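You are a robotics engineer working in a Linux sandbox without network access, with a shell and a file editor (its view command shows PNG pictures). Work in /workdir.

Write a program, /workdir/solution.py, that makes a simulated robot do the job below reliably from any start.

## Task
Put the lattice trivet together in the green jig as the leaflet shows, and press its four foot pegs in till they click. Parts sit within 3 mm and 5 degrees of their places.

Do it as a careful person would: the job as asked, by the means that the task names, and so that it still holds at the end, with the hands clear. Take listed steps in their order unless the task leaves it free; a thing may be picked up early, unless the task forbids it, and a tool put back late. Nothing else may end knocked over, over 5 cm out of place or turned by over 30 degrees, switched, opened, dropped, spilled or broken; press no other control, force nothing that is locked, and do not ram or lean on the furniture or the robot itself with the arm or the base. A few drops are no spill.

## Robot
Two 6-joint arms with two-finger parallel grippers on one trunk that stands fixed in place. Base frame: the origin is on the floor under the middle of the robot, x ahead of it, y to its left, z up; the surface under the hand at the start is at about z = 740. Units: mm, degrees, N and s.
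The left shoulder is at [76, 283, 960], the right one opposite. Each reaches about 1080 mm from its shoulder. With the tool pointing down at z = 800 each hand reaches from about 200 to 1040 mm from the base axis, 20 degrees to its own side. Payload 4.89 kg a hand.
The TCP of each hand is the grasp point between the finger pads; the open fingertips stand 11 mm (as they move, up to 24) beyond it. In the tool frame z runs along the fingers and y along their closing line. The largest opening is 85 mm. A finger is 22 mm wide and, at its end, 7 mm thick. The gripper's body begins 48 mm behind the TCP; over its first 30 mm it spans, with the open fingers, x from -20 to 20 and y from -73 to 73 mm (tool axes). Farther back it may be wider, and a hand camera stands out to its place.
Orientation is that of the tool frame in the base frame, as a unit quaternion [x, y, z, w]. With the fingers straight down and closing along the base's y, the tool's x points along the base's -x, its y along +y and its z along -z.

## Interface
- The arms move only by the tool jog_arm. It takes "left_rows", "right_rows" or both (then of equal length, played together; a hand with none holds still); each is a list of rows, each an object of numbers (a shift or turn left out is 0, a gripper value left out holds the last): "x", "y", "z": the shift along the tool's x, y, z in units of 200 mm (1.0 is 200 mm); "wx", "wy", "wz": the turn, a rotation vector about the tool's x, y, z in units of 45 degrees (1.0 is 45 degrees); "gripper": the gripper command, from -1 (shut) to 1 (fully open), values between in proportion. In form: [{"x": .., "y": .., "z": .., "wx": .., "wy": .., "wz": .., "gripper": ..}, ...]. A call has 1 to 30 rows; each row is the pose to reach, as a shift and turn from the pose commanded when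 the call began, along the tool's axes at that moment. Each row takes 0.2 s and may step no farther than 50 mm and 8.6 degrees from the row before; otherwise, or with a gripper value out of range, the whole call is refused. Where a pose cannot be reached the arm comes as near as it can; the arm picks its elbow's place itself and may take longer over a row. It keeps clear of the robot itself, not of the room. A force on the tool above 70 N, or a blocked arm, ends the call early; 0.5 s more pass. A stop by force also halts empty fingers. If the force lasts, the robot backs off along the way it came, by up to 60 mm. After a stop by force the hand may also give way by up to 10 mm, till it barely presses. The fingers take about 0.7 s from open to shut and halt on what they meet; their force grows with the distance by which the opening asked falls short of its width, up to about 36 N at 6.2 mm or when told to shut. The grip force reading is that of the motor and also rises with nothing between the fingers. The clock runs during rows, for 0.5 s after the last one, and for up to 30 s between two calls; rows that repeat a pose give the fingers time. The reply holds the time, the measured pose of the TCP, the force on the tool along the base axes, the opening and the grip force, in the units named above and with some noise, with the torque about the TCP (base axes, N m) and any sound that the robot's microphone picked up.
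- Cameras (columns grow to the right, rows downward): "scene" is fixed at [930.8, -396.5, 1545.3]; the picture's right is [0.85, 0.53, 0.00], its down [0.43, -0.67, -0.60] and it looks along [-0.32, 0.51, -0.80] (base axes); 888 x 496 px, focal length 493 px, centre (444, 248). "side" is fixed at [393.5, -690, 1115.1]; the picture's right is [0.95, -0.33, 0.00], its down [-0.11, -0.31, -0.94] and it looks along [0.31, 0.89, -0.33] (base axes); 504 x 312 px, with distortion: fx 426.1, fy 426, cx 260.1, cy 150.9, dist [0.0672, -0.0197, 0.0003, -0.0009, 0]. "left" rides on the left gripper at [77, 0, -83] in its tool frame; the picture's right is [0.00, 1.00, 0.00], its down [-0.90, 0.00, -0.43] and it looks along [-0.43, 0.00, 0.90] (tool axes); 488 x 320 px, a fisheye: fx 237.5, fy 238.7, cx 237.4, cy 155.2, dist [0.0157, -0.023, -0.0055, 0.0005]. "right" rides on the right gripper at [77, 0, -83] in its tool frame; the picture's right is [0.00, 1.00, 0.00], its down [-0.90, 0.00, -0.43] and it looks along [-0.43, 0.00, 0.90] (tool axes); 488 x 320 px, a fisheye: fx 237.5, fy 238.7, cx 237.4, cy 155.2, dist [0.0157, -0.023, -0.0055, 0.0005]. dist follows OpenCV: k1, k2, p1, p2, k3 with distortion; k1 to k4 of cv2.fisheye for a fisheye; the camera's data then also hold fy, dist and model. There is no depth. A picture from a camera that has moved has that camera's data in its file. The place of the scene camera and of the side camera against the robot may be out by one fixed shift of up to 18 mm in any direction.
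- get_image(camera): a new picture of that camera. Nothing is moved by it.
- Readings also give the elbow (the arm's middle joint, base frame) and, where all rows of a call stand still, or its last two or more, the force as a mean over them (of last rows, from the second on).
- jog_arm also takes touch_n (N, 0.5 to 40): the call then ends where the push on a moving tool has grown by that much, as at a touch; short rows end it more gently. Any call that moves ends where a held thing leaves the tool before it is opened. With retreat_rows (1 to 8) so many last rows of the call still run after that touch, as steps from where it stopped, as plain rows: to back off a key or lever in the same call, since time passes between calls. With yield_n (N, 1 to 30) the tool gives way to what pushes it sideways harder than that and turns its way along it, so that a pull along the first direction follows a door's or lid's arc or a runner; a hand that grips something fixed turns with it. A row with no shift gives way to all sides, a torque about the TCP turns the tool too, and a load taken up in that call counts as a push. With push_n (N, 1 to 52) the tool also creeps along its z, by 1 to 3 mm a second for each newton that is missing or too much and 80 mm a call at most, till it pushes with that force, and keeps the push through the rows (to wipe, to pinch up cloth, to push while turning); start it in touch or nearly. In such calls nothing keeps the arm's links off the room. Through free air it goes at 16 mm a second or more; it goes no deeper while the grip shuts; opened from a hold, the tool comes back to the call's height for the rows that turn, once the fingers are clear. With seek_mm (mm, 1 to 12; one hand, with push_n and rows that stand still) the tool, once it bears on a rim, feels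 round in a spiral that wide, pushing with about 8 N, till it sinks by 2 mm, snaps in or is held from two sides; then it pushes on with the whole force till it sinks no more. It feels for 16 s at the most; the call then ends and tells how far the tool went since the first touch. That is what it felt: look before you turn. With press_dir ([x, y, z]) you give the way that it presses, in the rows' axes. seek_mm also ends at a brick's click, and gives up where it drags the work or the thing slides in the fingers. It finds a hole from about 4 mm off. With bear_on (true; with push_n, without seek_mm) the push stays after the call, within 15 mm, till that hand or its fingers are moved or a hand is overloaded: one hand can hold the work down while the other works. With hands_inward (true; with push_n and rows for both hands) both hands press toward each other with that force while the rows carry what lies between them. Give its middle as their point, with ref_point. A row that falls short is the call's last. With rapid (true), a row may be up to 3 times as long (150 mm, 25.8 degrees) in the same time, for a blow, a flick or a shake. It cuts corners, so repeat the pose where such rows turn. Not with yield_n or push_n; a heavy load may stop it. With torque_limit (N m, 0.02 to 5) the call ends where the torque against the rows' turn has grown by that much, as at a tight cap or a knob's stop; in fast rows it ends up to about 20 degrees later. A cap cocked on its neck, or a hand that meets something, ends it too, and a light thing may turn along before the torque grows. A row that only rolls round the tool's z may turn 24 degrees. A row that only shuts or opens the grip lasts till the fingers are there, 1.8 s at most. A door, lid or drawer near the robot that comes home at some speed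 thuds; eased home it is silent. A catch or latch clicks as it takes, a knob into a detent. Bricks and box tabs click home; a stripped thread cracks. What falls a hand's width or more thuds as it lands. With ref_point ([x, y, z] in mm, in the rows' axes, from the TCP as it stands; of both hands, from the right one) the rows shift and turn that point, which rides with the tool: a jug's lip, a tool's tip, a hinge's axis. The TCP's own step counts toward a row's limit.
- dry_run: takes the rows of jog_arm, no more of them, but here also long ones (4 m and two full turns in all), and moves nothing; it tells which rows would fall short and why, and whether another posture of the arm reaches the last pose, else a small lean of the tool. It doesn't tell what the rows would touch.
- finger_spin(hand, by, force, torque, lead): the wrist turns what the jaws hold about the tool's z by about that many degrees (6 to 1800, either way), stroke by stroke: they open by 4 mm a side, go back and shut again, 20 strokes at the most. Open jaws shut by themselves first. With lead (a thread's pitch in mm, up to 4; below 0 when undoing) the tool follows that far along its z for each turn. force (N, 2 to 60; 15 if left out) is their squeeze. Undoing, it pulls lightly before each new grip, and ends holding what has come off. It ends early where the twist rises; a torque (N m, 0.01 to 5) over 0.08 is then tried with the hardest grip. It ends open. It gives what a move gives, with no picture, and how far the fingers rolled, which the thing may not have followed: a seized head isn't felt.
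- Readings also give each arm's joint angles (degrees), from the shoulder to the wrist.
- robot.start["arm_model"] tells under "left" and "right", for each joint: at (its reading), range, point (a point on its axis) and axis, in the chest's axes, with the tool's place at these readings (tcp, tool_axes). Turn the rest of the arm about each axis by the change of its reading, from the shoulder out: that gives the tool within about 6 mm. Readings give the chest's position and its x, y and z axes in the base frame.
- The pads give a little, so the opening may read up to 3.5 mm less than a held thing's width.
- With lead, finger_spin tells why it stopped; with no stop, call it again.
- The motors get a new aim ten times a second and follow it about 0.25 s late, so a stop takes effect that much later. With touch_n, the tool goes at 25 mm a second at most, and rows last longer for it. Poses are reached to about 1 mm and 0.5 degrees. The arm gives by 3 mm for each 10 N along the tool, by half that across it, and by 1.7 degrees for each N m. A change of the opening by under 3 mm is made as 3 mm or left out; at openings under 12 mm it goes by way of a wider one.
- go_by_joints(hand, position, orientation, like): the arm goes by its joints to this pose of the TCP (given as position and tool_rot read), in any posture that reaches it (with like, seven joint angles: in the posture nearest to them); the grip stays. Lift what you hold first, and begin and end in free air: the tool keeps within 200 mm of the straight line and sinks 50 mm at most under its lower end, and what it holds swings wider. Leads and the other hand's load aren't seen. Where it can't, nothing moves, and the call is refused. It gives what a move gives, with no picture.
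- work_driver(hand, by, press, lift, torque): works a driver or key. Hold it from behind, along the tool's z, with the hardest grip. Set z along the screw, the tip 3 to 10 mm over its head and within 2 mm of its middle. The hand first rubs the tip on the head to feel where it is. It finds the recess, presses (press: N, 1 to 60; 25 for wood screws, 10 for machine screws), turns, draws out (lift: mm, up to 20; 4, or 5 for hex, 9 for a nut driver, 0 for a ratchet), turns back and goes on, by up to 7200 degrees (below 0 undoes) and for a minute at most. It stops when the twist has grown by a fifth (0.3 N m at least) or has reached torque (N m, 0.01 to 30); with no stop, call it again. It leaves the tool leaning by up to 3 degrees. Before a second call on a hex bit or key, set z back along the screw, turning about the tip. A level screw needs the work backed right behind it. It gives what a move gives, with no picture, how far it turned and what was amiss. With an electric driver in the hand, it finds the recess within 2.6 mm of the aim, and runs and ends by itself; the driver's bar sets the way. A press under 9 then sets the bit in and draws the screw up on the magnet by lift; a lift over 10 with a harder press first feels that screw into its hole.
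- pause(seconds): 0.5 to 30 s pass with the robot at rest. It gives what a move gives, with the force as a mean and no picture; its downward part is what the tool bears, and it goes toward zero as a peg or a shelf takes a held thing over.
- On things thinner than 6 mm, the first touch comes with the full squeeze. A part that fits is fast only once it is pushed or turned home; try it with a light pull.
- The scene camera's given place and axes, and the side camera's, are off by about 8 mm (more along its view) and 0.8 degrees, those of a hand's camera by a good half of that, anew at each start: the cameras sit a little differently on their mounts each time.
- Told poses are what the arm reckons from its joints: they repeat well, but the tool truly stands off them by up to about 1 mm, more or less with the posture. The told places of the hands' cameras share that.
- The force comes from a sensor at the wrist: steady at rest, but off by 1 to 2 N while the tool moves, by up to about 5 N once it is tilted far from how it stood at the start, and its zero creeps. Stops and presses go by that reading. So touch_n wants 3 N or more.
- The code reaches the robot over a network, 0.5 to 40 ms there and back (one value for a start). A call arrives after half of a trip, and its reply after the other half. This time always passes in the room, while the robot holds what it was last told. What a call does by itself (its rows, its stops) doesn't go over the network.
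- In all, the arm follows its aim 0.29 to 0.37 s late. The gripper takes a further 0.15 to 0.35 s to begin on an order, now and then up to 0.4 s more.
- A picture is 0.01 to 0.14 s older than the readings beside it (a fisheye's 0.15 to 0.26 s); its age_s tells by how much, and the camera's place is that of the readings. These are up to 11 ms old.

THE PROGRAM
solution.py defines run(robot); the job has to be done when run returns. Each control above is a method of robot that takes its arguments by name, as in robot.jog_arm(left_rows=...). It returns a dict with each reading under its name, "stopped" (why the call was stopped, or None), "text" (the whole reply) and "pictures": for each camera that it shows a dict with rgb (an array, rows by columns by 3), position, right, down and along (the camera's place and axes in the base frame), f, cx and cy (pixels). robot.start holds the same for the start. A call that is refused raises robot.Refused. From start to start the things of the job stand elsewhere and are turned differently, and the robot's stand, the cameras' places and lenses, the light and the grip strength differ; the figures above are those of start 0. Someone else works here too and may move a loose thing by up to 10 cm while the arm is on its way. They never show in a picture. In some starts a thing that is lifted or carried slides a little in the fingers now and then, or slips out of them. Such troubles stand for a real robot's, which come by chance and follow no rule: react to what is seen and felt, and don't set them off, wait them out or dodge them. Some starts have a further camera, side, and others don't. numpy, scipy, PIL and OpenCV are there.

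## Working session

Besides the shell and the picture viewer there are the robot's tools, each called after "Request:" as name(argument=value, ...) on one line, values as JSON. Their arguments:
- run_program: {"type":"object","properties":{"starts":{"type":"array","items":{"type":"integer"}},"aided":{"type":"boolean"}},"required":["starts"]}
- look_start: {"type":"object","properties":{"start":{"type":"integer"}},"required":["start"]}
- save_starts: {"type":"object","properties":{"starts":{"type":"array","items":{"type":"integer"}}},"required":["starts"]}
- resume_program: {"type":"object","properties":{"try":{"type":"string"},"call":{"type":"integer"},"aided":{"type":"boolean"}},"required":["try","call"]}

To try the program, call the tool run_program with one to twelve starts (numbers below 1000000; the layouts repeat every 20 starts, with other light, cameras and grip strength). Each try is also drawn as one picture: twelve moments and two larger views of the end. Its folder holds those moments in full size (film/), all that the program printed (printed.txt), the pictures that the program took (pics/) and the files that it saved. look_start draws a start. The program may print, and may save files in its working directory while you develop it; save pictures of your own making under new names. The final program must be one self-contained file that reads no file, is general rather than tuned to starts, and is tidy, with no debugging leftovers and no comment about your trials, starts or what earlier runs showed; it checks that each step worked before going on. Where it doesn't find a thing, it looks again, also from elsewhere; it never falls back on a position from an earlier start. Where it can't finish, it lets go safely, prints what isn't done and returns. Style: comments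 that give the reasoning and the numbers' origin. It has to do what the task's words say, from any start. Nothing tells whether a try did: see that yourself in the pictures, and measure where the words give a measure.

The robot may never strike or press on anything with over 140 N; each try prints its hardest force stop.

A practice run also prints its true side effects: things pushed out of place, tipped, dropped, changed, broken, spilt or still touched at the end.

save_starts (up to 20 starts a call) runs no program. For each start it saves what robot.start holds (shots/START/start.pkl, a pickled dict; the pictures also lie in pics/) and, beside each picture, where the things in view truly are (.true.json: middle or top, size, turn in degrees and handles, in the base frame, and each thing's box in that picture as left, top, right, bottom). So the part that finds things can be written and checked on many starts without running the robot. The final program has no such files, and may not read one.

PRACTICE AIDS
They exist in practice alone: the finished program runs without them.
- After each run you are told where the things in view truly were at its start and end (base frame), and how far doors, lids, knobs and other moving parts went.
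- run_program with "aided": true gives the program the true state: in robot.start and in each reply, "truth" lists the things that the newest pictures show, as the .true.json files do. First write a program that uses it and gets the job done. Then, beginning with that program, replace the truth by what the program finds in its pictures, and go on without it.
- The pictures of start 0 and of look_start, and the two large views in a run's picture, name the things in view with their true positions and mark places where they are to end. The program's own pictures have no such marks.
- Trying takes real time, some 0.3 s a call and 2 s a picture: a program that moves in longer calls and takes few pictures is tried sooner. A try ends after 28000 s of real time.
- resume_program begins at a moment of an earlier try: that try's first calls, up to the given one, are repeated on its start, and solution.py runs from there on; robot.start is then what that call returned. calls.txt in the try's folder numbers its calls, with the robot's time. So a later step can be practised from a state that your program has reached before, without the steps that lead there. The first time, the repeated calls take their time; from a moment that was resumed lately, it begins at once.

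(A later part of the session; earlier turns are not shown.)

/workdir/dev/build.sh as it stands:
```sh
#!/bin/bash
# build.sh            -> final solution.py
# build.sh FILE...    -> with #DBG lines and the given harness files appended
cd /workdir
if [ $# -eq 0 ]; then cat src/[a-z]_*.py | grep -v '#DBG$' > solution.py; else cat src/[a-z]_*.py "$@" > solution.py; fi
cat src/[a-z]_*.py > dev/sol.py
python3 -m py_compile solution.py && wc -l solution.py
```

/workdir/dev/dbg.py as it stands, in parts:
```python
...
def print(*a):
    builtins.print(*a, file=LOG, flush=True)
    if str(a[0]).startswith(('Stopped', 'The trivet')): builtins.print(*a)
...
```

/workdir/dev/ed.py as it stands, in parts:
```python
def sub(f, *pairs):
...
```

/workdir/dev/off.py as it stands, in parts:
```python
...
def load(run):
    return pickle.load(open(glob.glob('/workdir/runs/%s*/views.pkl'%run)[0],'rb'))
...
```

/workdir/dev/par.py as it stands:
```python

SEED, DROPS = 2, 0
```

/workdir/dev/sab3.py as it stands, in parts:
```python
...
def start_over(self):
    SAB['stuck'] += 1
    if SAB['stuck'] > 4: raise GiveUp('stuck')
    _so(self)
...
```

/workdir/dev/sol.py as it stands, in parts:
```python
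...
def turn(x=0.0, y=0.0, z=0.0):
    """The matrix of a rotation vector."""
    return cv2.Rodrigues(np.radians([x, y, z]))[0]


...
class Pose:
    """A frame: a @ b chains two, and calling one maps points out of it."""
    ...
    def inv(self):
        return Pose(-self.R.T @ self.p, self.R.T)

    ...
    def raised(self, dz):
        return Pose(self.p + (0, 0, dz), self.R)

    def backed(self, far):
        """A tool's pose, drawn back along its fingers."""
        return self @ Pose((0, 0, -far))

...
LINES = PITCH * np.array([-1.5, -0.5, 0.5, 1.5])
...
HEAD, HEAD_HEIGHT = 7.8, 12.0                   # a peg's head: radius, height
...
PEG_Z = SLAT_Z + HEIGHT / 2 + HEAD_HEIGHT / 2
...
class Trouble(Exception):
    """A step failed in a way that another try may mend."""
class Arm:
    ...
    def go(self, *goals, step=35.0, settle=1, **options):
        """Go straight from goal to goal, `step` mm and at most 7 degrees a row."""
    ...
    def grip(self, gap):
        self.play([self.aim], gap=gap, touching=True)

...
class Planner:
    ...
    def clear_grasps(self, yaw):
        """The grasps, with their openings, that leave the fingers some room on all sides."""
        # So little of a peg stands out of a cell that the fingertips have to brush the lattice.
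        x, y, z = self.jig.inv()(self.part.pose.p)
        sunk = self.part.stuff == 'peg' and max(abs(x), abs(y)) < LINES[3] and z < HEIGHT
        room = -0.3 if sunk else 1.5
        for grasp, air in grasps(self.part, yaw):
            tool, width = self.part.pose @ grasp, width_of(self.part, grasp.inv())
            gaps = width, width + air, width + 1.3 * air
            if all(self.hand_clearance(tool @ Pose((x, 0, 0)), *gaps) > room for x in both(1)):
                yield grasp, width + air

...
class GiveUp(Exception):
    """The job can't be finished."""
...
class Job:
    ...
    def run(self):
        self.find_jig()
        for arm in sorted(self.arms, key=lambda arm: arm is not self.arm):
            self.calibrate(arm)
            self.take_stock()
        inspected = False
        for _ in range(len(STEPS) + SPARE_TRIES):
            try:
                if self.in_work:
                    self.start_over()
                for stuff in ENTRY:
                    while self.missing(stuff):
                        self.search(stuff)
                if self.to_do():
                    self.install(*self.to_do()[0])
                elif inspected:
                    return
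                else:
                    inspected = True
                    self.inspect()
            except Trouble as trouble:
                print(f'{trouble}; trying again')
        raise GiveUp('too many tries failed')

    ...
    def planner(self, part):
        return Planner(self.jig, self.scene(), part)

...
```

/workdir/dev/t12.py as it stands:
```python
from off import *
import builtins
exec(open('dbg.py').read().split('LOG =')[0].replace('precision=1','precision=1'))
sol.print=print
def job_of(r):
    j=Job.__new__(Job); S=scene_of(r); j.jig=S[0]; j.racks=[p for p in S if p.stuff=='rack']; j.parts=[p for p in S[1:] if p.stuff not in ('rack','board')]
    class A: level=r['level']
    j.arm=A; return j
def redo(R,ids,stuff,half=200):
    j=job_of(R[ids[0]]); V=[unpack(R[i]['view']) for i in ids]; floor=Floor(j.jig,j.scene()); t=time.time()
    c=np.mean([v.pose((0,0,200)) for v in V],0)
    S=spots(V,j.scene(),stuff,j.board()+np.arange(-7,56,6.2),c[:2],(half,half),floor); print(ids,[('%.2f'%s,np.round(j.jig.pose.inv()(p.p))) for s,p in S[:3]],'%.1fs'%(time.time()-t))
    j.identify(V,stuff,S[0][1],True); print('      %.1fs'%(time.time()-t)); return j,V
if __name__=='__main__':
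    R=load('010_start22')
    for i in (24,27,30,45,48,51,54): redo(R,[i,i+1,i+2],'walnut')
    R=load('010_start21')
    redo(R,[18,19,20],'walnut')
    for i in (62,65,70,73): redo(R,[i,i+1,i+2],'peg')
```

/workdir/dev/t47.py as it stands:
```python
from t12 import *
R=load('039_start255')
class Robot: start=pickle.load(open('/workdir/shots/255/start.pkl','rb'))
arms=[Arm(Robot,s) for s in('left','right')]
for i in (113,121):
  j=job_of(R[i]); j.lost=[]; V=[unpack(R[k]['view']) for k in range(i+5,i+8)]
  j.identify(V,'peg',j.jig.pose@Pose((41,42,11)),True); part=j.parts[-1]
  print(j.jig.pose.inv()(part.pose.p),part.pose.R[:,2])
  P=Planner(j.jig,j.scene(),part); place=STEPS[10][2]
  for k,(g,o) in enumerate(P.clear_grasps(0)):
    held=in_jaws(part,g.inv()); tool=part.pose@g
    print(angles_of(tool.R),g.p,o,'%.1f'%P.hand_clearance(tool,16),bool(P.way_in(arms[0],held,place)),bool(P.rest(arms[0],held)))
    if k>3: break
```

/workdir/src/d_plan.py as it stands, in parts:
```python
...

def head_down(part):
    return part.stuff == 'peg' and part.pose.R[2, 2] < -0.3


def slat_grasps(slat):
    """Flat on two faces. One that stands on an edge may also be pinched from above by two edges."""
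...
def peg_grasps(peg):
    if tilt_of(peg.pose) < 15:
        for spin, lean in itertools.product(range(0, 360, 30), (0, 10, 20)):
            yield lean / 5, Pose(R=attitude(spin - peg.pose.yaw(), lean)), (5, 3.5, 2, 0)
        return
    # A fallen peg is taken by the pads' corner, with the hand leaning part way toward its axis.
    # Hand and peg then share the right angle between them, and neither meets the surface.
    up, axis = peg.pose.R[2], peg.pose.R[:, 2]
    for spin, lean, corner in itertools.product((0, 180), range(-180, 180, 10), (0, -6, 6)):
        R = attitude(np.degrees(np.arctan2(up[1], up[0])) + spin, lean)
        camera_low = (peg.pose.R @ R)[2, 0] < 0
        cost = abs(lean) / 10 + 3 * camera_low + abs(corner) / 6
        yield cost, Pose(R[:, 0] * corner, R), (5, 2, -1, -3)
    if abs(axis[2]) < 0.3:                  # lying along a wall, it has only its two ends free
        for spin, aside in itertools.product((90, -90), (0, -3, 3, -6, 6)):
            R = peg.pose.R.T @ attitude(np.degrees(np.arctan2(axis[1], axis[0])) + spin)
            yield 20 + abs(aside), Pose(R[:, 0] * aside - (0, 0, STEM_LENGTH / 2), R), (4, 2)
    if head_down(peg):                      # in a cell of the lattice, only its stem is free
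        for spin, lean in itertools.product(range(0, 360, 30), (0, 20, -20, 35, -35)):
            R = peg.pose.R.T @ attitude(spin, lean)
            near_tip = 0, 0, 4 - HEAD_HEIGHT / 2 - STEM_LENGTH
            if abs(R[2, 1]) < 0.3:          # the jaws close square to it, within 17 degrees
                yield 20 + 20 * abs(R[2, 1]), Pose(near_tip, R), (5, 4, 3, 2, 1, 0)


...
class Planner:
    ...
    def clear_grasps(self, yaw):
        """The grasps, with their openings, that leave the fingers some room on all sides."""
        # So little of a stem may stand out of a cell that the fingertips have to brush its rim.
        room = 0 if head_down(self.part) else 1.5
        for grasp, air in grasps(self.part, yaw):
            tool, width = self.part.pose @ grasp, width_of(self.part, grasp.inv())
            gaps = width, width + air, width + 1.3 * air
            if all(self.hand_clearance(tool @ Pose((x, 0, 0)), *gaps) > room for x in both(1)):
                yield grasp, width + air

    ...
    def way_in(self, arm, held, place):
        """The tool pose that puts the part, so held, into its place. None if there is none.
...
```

```bash
cd /workdir/dev; OMP_NUM_THREADS=1 python3 mkres.py 037_start255 73; cat > sab4.py <<'EOF'


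# ---- sabotage: drop pegs anywhere near their holes
SPARE_TRIES = 90
SAB = dict(rng=np.random.default_rng(SEED), n=0, stuck=0, each=0)
_seat = Job.seat
def seat(self, place):
    arm, part, rng = self.arm, self.arm.load, SAB['rng']
    SAB['stuck'] = 0
    if part.stuff != 'peg' or SAB['n'] >= DROPS or SAB['each'] >= 3:
        SAB['each'] = 0
        return _seat(self, place)
    SAB['n'] += 1; SAB['each'] += 1
    d = turn(z=rng.uniform(0, 360))[:, 0]; off = turn(z=rng.uniform(0, 360))[:, 0] * rng.uniform(5, 25)
    tip = self.jig.pose(np.r_[place.p[:2], 15.3 + rng.uniform(5, 11)] + off)
    tool = self.planner(part).way_in(arm, arm.held, place); peg = tool @ arm.held
    R = turn(*np.cross((0, 0, 1), d) * rng.uniform(3, 15)) @ peg.R
    goal = Pose(tip + R[:, 2] * 23, R) @ arm.held.inv()
    arm.go(goal.raised(8), goal, step=10, settle=2)
    arm.load.pose, arm.load = arm.pose @ arm.held, None
    arm.grip(60); arm.go(arm.aim.backed(30), step=20)
    print('    SABOTAGE', SAB['n'])
    raise Trouble('toppled')
Job.seat = seat
_so = Job.start_over
def start_over(self):
    SAB['stuck'] += 1
    if SAB['stuck'] > 6 and not self.arm.load:
        print('    SABOTAGE abandoned'); self.in_work.abandoned = True; self.in_work = None; SAB['stuck'] = 0
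        if not self.loose('peg'): raise GiveUp('stuck')
        return
    _so(self)
Job.start_over = start_over
_loose = Job.loose
def loose(self, stuff):
    L = [p for p in _loose(self, stuff) if not hasattr(p, 'abandoned')]
    if stuff == 'peg' and not L: raise GiveUp('none left')
    return L
Job.loose = loose
EOF
echo -e "\nSEED, DROPS = 3, 12" > par.py; cd ..; dev/build.sh dev/dbg.py dev/res.py dev/par.py dev/sab4.py
```

```text
1982 solution.py
```

Request:
resume_program(try="037_start255", call=332, aided=true)

```text
start 255: the program ran to its end; ended at 2245 s after 526 calls; force stops 0; side effects: none; picture: runs/041_start255/film.png
truly, at the start (base frame, mm): drilled walnut slat middle [596.0, 265.0, 769.0], turned -88.0 degrees; drilled maple slat middle [652.0, -225.0, 769.0], turned -92.0 degrees; plain walnut slat middle [540.0, 265.0, 769.0], turned -89.0 degrees; plain maple slat middle [708.0, -225.0, 769.0], turned -91.0 degrees; plain walnut slat middle [708.0, 265.0, 769.0], turned -91.0 degrees; plain maple slat middle [596.0, -225.0, 769.0], turned -89.0 degrees; drilled walnut slat middle [652.0, 265.0, 769.0], turned -92.0 degrees; drilled maple slat middle [540.0, -225.0, 769.0], turned -88.0 degrees; foot peg middle [758.0, 95.0, 774.0], turned -90.0 degrees; foot peg middle [758.0, 45.0, 774.0], turned -90.0 degrees; foot peg middle [758.0, -5.0, 774.0], turned -90.0 degrees; foot peg middle [758.0, -55.0, 774.0], turned -90.0 degrees; trivet jig middle [603.0, 20.0, 766.0], turned -90.0 degrees; trivet kit board middle [645.0, 20.0, 757.0], turned -90.0 degrees
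truly, at the end (base frame, mm): drilled walnut slat middle [535.0, 19.0, 778.0], turned -90.0 degrees; drilled maple slat middle [604.0, 88.0, 777.0], turned -180.0 degrees; plain walnut slat middle [581.0, 19.0, 777.0], turned -90.0 degrees; plain maple slat middle [605.0, -4.0, 777.0], turned 180.0 degrees; plain walnut slat middle [627.0, 19.0, 777.0], turned -90.0 degrees; plain maple slat middle [605.0, 42.0, 777.0], turned 0.0 degrees; drilled walnut slat middle [673.0, 18.0, 778.0], turned -90.0 degrees; drilled maple slat middle [604.0, -50.0, 777.0], turned 0.0 degrees; foot peg middle [674.0, 87.0, 785.0], turned -123.0 degrees; foot peg middle [673.0, -51.0, 785.0], turned -89.0 degrees; foot peg middle [649.0, 66.0, 780.0], turned -126.0 degrees; foot peg middle [535.0, -50.0, 785.0], turned -57.0 degrees; walnut candle block middle [435.0, -700.0, 754.0], turned 98.0 degrees; oak drawer pull middle [355.0, -690.0, 754.0], turned 87.0 degrees; beech door wedge middle [520.0, -690.0, 754.0], turned 94.0 degrees
Stopped: none left
```

```bash
cd /workdir/runs; d=$(ls -d 04*_start255 | tail -1); echo $d; grep -E 'SABO|identify|trying|drag|  press|Stopped' $d/log.txt | grep -v toppled | sed -E 's/ err \[[^]]*\]//; s/roll.*//; s/; trying again//; s/the foot peg//' | cut -c1-100
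```

```text
041_start255
    identify peg 0.47 202/292 @[ 51. -52.  13.] tilt 114 tt 116 
 has to be laid down and taken anew
    identify peg 0.79 213/304 @[   2. -187.   -5.] tilt 90 tt 90 
    SABOTAGE 1
    identify peg 0.82 159/242 @[ 71. -47.  30.] tilt 2 tt 0 
    SABOTAGE 2
    identify peg 0.81 200/229 @[ 59. -67.  30.] tilt 1 tt 0 
    SABOTAGE 3
    identify peg 0.64 193/295 @[ -4. -39.  14.] tilt 115 tt 118 
 has to be laid down and taken anew
    identify peg 0.83 227/304 @[ -55. -178.   -4.] tilt 89 tt 90 
    press 0.2 0.0 [-4.2, -1.0, 16.7] None
    SABOTAGE 4
    identify peg 0.76 128/275 @[-137.  -42.  -17.] tilt 180 tt 180 
    SABOTAGE 5
    identify peg 0.94 224/306 @[  39. -257.   -4.] tilt 89 tt 90 
    SABOTAGE 6
    identify peg 0.82 137/220 @[-96. -65.  14.] tilt 12 tt 16 
    press 0.5 0.0 [-3.0, -1.5, 17.3] None
    SABOTAGE 7
    identify peg 0.87 198/307 @[119. 161.  -3.] tilt 90 tt 90 
    SABOTAGE 8
    identify peg 0.76 198/308 @[ 46. 200.  -4.] tilt 89 tt 90 
    SABOTAGE 9
    identify peg 0.55 171/276 @[45. 47.  8.] tilt 77 tt 78 
    drag None
 lay where no hand could take it
    identify peg 0.65 171/274 @[45. 47.  9.] tilt 75 tt 78 
    drag None
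 lay where no hand could take it
    identify peg 0.54 173/272 @[45. 47.  8.] tilt 78 tt 78 
    drag None
 lay where no hand could take it
    identify peg 0.53 174/281 @[45. 47.  9.] tilt 77 tt 78 
    drag None
 lay where no hand could take it
    identify peg 0.66 174/275 @[46. 47.  8.] tilt 81 tt 78 
    drag None
 lay where no hand could take it
    identify peg 0.58 174/276 @[45. 47.  8.] tilt 78 tt 78 
    drag None
 lay where no hand could take it
    SABOTAGE abandoned
 has to be laid down and taken anew
    identify peg 0.71 181/307 @[ 11. 185.  -4.] tilt 92 tt 90 
    press 0.4 0.0 [-5.7, 0.7, 15.6] None
Stopped: none left
```

```bash
cd /workdir/dev; cp -r ../src /tmp/src_B; python3 - <<'EOF'
from ed import sub
sub('d_plan.py', '''def head_down(part):
    return part.stuff == 'peg' and part.pose.R[2, 2] < -0.3


''','', '''    if head_down(peg):                      # in a cell of the lattice, only its stem is free
''','''            if not aside:                   # sunk in a cell, only the top of its head
                yield 40, Pose(6 * up * (1, 1, 0), R), np.arange(3, -1, -0.5)
    if axis[2] < -0.3:                      # head down in a cell, only its stem
''', '''        # So little of a stem may stand out of a cell that the fingertips have to brush its rim.
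        room = 0 if head_down(self.part) else 1.5
''','''        # So little of a peg stands out of a cell that the fingertips have to brush the lattice.
        x, y, z = self.jig.inv()(self.part.pose.p)
        sunk = self.part.stuff == 'peg' and max(abs(x), abs(y)) < LINES[3] and z < PEG_Z - HEAD
        room = 0 if sunk else 1.5
''')
EOF
cat ../src/[a-z]_*.py > sol.py; OMP_NUM_THREADS=1 python3 t47.py | cut -c1-150 | head -5;  OMP_NUM_THREADS=1 python3 mkres.py 039_start255 113; echo -e "\nSEED, DROPS = 2, 0" > par.py; sed -i "s/SAB\['stuck'\] > 4/SAB['stuck'] > 2/" sab3.py; cd ..; dev/build.sh dev/dbg.py dev/res.py dev/par.py dev/sab3.py
```

```text
    identify peg 0.73 183/280 @[48. 46.  8.] tilt 73 err [0.5 0.6 0.2] tt 76 roll 73 False
[41.2 41.  10.9] [-0.8 -0.6  0.3]
[-53.7   0.   -0. ] [-1.5 27.7  6.7] 49 -0.3 False True
[-53.7   0.   -0. ] [-1.5 28.2  6.9] 49 0.2 False True
[126.3  -0.   -0. ] [-1.5 27.7  6.7] 49 -0.3 False True
1973 solution.py
```

Request:
resume_program(try="039_start255", call=707, aided=true)

```text
start 255: the program ran to its end; ended at 1999 s after 62 calls; force stops 0; side effects: none; picture: runs/042_start255/film.png
truly, at the start (base frame, mm): drilled walnut slat middle [596.0, 265.0, 769.0], turned -88.0 degrees; drilled maple slat middle [652.0, -225.0, 769.0], turned -92.0 degrees; plain walnut slat middle [540.0, 265.0, 769.0], turned -89.0 degrees; plain maple slat middle [708.0, -225.0, 769.0], turned -91.0 degrees; plain walnut slat middle [708.0, 265.0, 769.0], turned -91.0 degrees; plain maple slat middle [596.0, -225.0, 769.0], turned -89.0 degrees; drilled walnut slat middle [652.0, 265.0, 769.0], turned -92.0 degrees; drilled maple slat middle [540.0, -225.0, 769.0], turned -88.0 degrees;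 foot peg middle [758.0, 95.0, 774.0], turned -90.0 degrees; foot peg middle [758.0, 45.0, 774.0], turned -90.0 degrees; foot peg middle [758.0, -5.0, 774.0], turned -90.0 degrees; foot peg middle [758.0, -55.0, 774.0], turned -90.0 degrees; trivet jig middle [603.0, 20.0, 766.0], turned -90.0 degrees; trivet kit board middle [645.0, 20.0, 757.0], turned -90.0 degrees
truly, at the end (base frame, mm): drilled walnut slat middle [535.0, 19.0, 778.0], turned -90.0 degrees; drilled maple slat middle [604.0, 88.0, 777.0], turned 180.0 degrees; plain walnut slat middle [581.0, 19.0, 777.0], turned -90.0 degrees; plain maple slat middle [604.0, -4.0, 777.0], turned 180.0 degrees; plain walnut slat middle [627.0, 19.0, 777.0], turned -90.0 degrees; plain maple slat middle [605.0, 42.0, 777.0], turned 0.0 degrees; drilled walnut slat middle [673.0, 19.0, 778.0], turned -90.0 degrees; drilled maple slat middle [605.0, -50.0, 777.0], turned 0.0 degrees; foot peg middle [651.0, 65.0, 780.0], turned 134.0 degrees; foot peg middle [673.0, -50.0, 785.0], turned -92.0 degrees; foot peg middle [535.0, -50.0, 785.0], turned 55.0 degrees; foot peg middle [613.0, -172.0, 767.0], turned 0.0 degrees; walnut candle block middle [435.0, -700.0, 754.0], turned 98.0 degrees; oak drawer pull middle [355.0, -690.0, 754.0], turned 87.0 degrees; beech door wedge middle [520.0, -690.0, 754.0], turned 94.0 degrees
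Stopped: stuck
```

```bash
cd /workdir/runs; d=$(ls -d 04*_start255 | tail -1); echo $d; grep -E 'SABO|identify|pick|grip|trying|put down|drag|  press|Stopped|  load' $d/log.txt | sed -E 's/moved \[[^]]*\]//; s/roll.*//' | cut -c1-140 | head -24
```

```text
042_start255
    identify peg 0.79 186/276 @[48. 46.  8.] tilt 74 err [0.6 0.4 0.1] tt 76 
    pick 194/304 left [-55.4   0.    0. ] [-1.2 27.8  6.4] 49  0.65 @[49. 46.  8.] tilt 74 err [1.4 1.  0.1] tt 76
the fingers missed the foot peg; trying again
    identify peg 0.71 184/279 @[47. 46.  9.] tilt 90 err [0.4 0.3 0.6] tt 90 
    drag None
the foot peg lay where no hand could take it; trying again
    identify peg 0.77 179/280 @[47. 46.  9.] tilt 87 err [0.4 0.2 0.5] tt 90 
    pick 223/292 left [-46.8  -0.    0. ] [ 0.2 30.5  1.2] 48  0.59 @[47. 46.  9.] tilt 87 err [0.2 0.1 0.5] tt 90
the fingers missed the foot peg; trying again
Stopped: stuck
```

```bash
cd /workdir; ls; ls src dev /tmp/src_B /tmp/src_033; cat dev/build.sh; diff -r /tmp/src_B src | head -100
```

```text
__pycache__
dev
pics
runs
shots
solution.py
src
start0
/tmp/src_033:
a_model.py
b_vision.py
c_arm.py
d_plan.py
e_job.py

/tmp/src_B:
a_model.py
b_vision.py
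c_arm.py
d_plan.py
e_job.py

dev:
arm.py
bench.py
build.sh
cam0.py
cbench.py
chain.py
d_job_old.py
dbg.py
ebench.py
ed.py
episodes.py
exp1.py
exp2.py
exp3.py
explore_lib.py
fbench.py
fshow.py
gain.py
gl.py
hbench.py
ibench.py
lbench.py
log.sh
margins.py
mkres.py
mont.py
off.py
par.py
pbench.py
pbench2.py
pbench3.py
pegs.py
picks.py
replay.py
res.py
sab.py
sab2.py
sab3.py
sab4.py
sbench.py
show.py
sol.py
sol_old.py
stock.py
survey.py
survey2.py
t1.py
t10.py
t11.py
t12.py
t13.py
t14.py
t15.py
t16.py
t17.py
t18.py
t19.py
t2.py
t20.py
t21.py
t22.py
t23.py
t24.py
t25.py
t26.py
t27.py
t28.py
t29.py
t3.py
t30.py
t31.py
t32.py
t33.py
t34.py
t35.py
t36.py
t4.py
t40.py
t41.py
t42.py
t43.py
t44.py
t45.py
t46.py
t47.py
t5.py
t6.py
t7.py
t8.py
t9.py
tbench.py
track.py
vis.py
x1.py

src:
a_model.py
b_vision.py
c_arm.py
d_plan.py
e_job.py
#!/bin/bash
# build.sh            -> final solution.py
# build.sh FILE...    -> with #DBG lines and the given harness files appended
cd /workdir
if [ $# -eq 0 ]; then cat src/[a-z]_*.py | grep -v '#DBG$' > solution.py; else cat src/[a-z]_*.py "$@" > solution.py; fi
cat src/[a-z]_*.py > dev/sol.py
python3 -m py_compile solution.py && wc -l solution.py
diff -r /tmp/src_B/d_plan.py src/d_plan.py
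14,17d13
< def head_down(part):
<     return part.stuff == 'peg' and part.pose.R[2, 2] < -0.3
< 
< 
53c49,51
<     if head_down(peg):                      # in a cell of the lattice, only its stem is free
---
>             if not aside:                   # sunk in a cell, only the top of its head
>                 yield 40, Pose(6 * up * (1, 1, 0), R), np.arange(3, -1, -0.5)
>     if axis[2] < -0.3:                      # head down in a cell, only its stem
134,135c132,135
<         # So little of a stem may stand out of a cell that the fingertips have to brush its rim.
<         room = 0 if head_down(self.part) else 1.5
---
>         # So little of a peg stands out of a cell that the fingertips have to brush the lattice.
>         x, y, z = self.jig.inv()(self.part.pose.p)
>         sunk = self.part.stuff == 'peg' and max(abs(x), abs(y)) < LINES[3] and z < PEG_Z - HEAD
>         room = 0 if sunk else 1.5
```

```bash
cd /workdir; cp /tmp/src_B/* src/; dev/build.sh; cp solution.py /tmp/solution_B.py; awk 'length>100' solution.py | wc -l; grep -n -i -E 'DBG|debug|truth|trial|start [0-9]|run [0-9]|earlier run' solution.py | head; diff /tmp/solution_033.py solution.py
```

```text
1864 solution.py
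0
467c467,468
<     # a crossing edge, would seem to tell where the part lies along it.
---
>     # a crossing edge, would seem to tell where the part lies along it. Of the axes that
>     # pass within 17 degrees of the edge, the part's longest is the likeliest.
471,472c472,475
<     axis = each, np.abs(askew).argmin(1)
<     normal = normal - (askew[axis] * (np.abs(askew[axis]) < 0.3))[:, None] * runs[axis]
---
>     passes = np.abs(askew) < 0.3
>     extent = np.ptp(np.vstack([solid.corners for solid in wanted[0].solids]), axis=0)
>     axis = each, (extent * passes).argmax(1)
>     normal = normal - (askew * passes)[axis][:, None] * runs[axis]
616a620,644
> def follow(views, scene, part):
>     """Fit a loose part that may have been pushed, and give the support.
> 
>     One view says little of height and tilt, so only the place and heading are fitted.
>     A slat's long edges fit wherever it lies along them, so a level one is also tried up to
>     100 mm that way. It is moved only if both its edges and its faces then show better.
>     """
>     def settle(pose):
>         part.pose = pose
>         return fit(views, scene, part, (6, 6, 0, 0, 0, 3), (10, 4, 2), axes=np.eye(3)), part.pose
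> 
>     def shown(pose):
>         part.pose = pose
>         return agreement(views, scene, part)[0]
> 
>     support, pose = settle(part.pose)
>     if part.stuff != 'peg' and abs(pose.R[2, 0]) < 0.05:
>         noise = 0.02 * agreement(views, scene, part)[1]
>         slid = max((pose @ Pose((step * PITCH / 5, 0, 0)) for step in range(-11, 12)), key=shown)
>         if shown(slid) > max(shown(pose), 0) + noise:
>             support, pose = max((support, pose), settle(slid), key=lambda result: result[0])
>     part.pose = pose
>     return support
> 
> 
693c721,723
<         if abs(angles_of(goal.R)[0]) > 135:
---
>         # A grasp comes out 1 mm off its plan, which must not put the goal out of reach.
>         leeway = 2 if self.load else 0
>         if abs(angles_of(goal.R)[0]) > 135 + leeway:
710,711c740,741
<         return (np.linalg.norm(miss) < 2 and room.min() > 6 and joints[2] > 22
<                 and 25 < abs(joints[4]) < 155)
---
>         spare = room.min() - 6, joints[2] - 22, 65 - abs(abs(joints[4]) - 90)
>         return np.linalg.norm(miss) < 2 and min(spare) > -leeway
872a903,906
> def head_down(part):
>     return part.stuff == 'peg' and part.pose.R[2, 2] < -0.3
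> 
> 
908c942
<     if axis[2] < -0.3:                      # head down in a cell of the lattice, only its stem
---
>     if head_down(peg):                      # in a cell of the lattice, only its stem is free
912c946,947
<             yield 20 + 20 * abs(R[2, 1]), Pose(near_tip, R), (5, 2)
---
>             if abs(R[2, 1]) < 0.3:          # the jaws close square to it, within 17 degrees
>                 yield 20 + 20 * abs(R[2, 1]), Pose(near_tip, R), (5, 4, 3, 2, 1, 0)
987a1023,1024
>         # So little of a stem may stand out of a cell that the fingertips have to brush its rim.
>         room = 0 if head_down(self.part) else 1.5
991c1028
<             if all(self.hand_clearance(tool @ Pose((x, 0, 0)), *gaps) > 1.5 for x in both(1)):
---
>             if all(self.hand_clearance(tool @ Pose((x, 0, 0)), *gaps) > room for x in both(1)):
1006c1043
<     def way_in(self, arm, held, place, allowed=None):
---
>     def way_in(self, arm, held, place):
1009,1010c1046,1048
<         A slat fits either way round, a peg in any. The hand may land `allowed` mm before
<         the part is home. A peg only has to be started: the fingertips press it on from there.
---
>         A slat fits either way round, a peg in any. Once the place guides the part, the hand
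>         may land: the fingertips press it on from there. But a grasp is planned with 1 mm
>         to spare, and for a slat so that the hand doesn't land at all.
1015,1016c1053,1055
<         if allowed is None:
<             allowed = GUIDED['peg'] - 1 if peg else -1
---
>         allowed = GUIDED[self.part.stuff]
>         if not arm.load:
>             allowed = allowed - 1 if peg else -1
1506d1544
<             # One view says little of height and tilt, so only the place and heading are fitted.
1508c1546
<             support = fit(views, self.scene(), part, (6, 6, 0, 0, 0, 3), (10, 4, 2), axes=np.eye(3))
---
>             support = follow(views, self.scene(), part)
1591c1629
<         tool = self.planner(part).way_in(arm, arm.held, place, allowed=GUIDED[part.stuff])
---
>         tool = self.planner(part).way_in(arm, arm.held, place)
```

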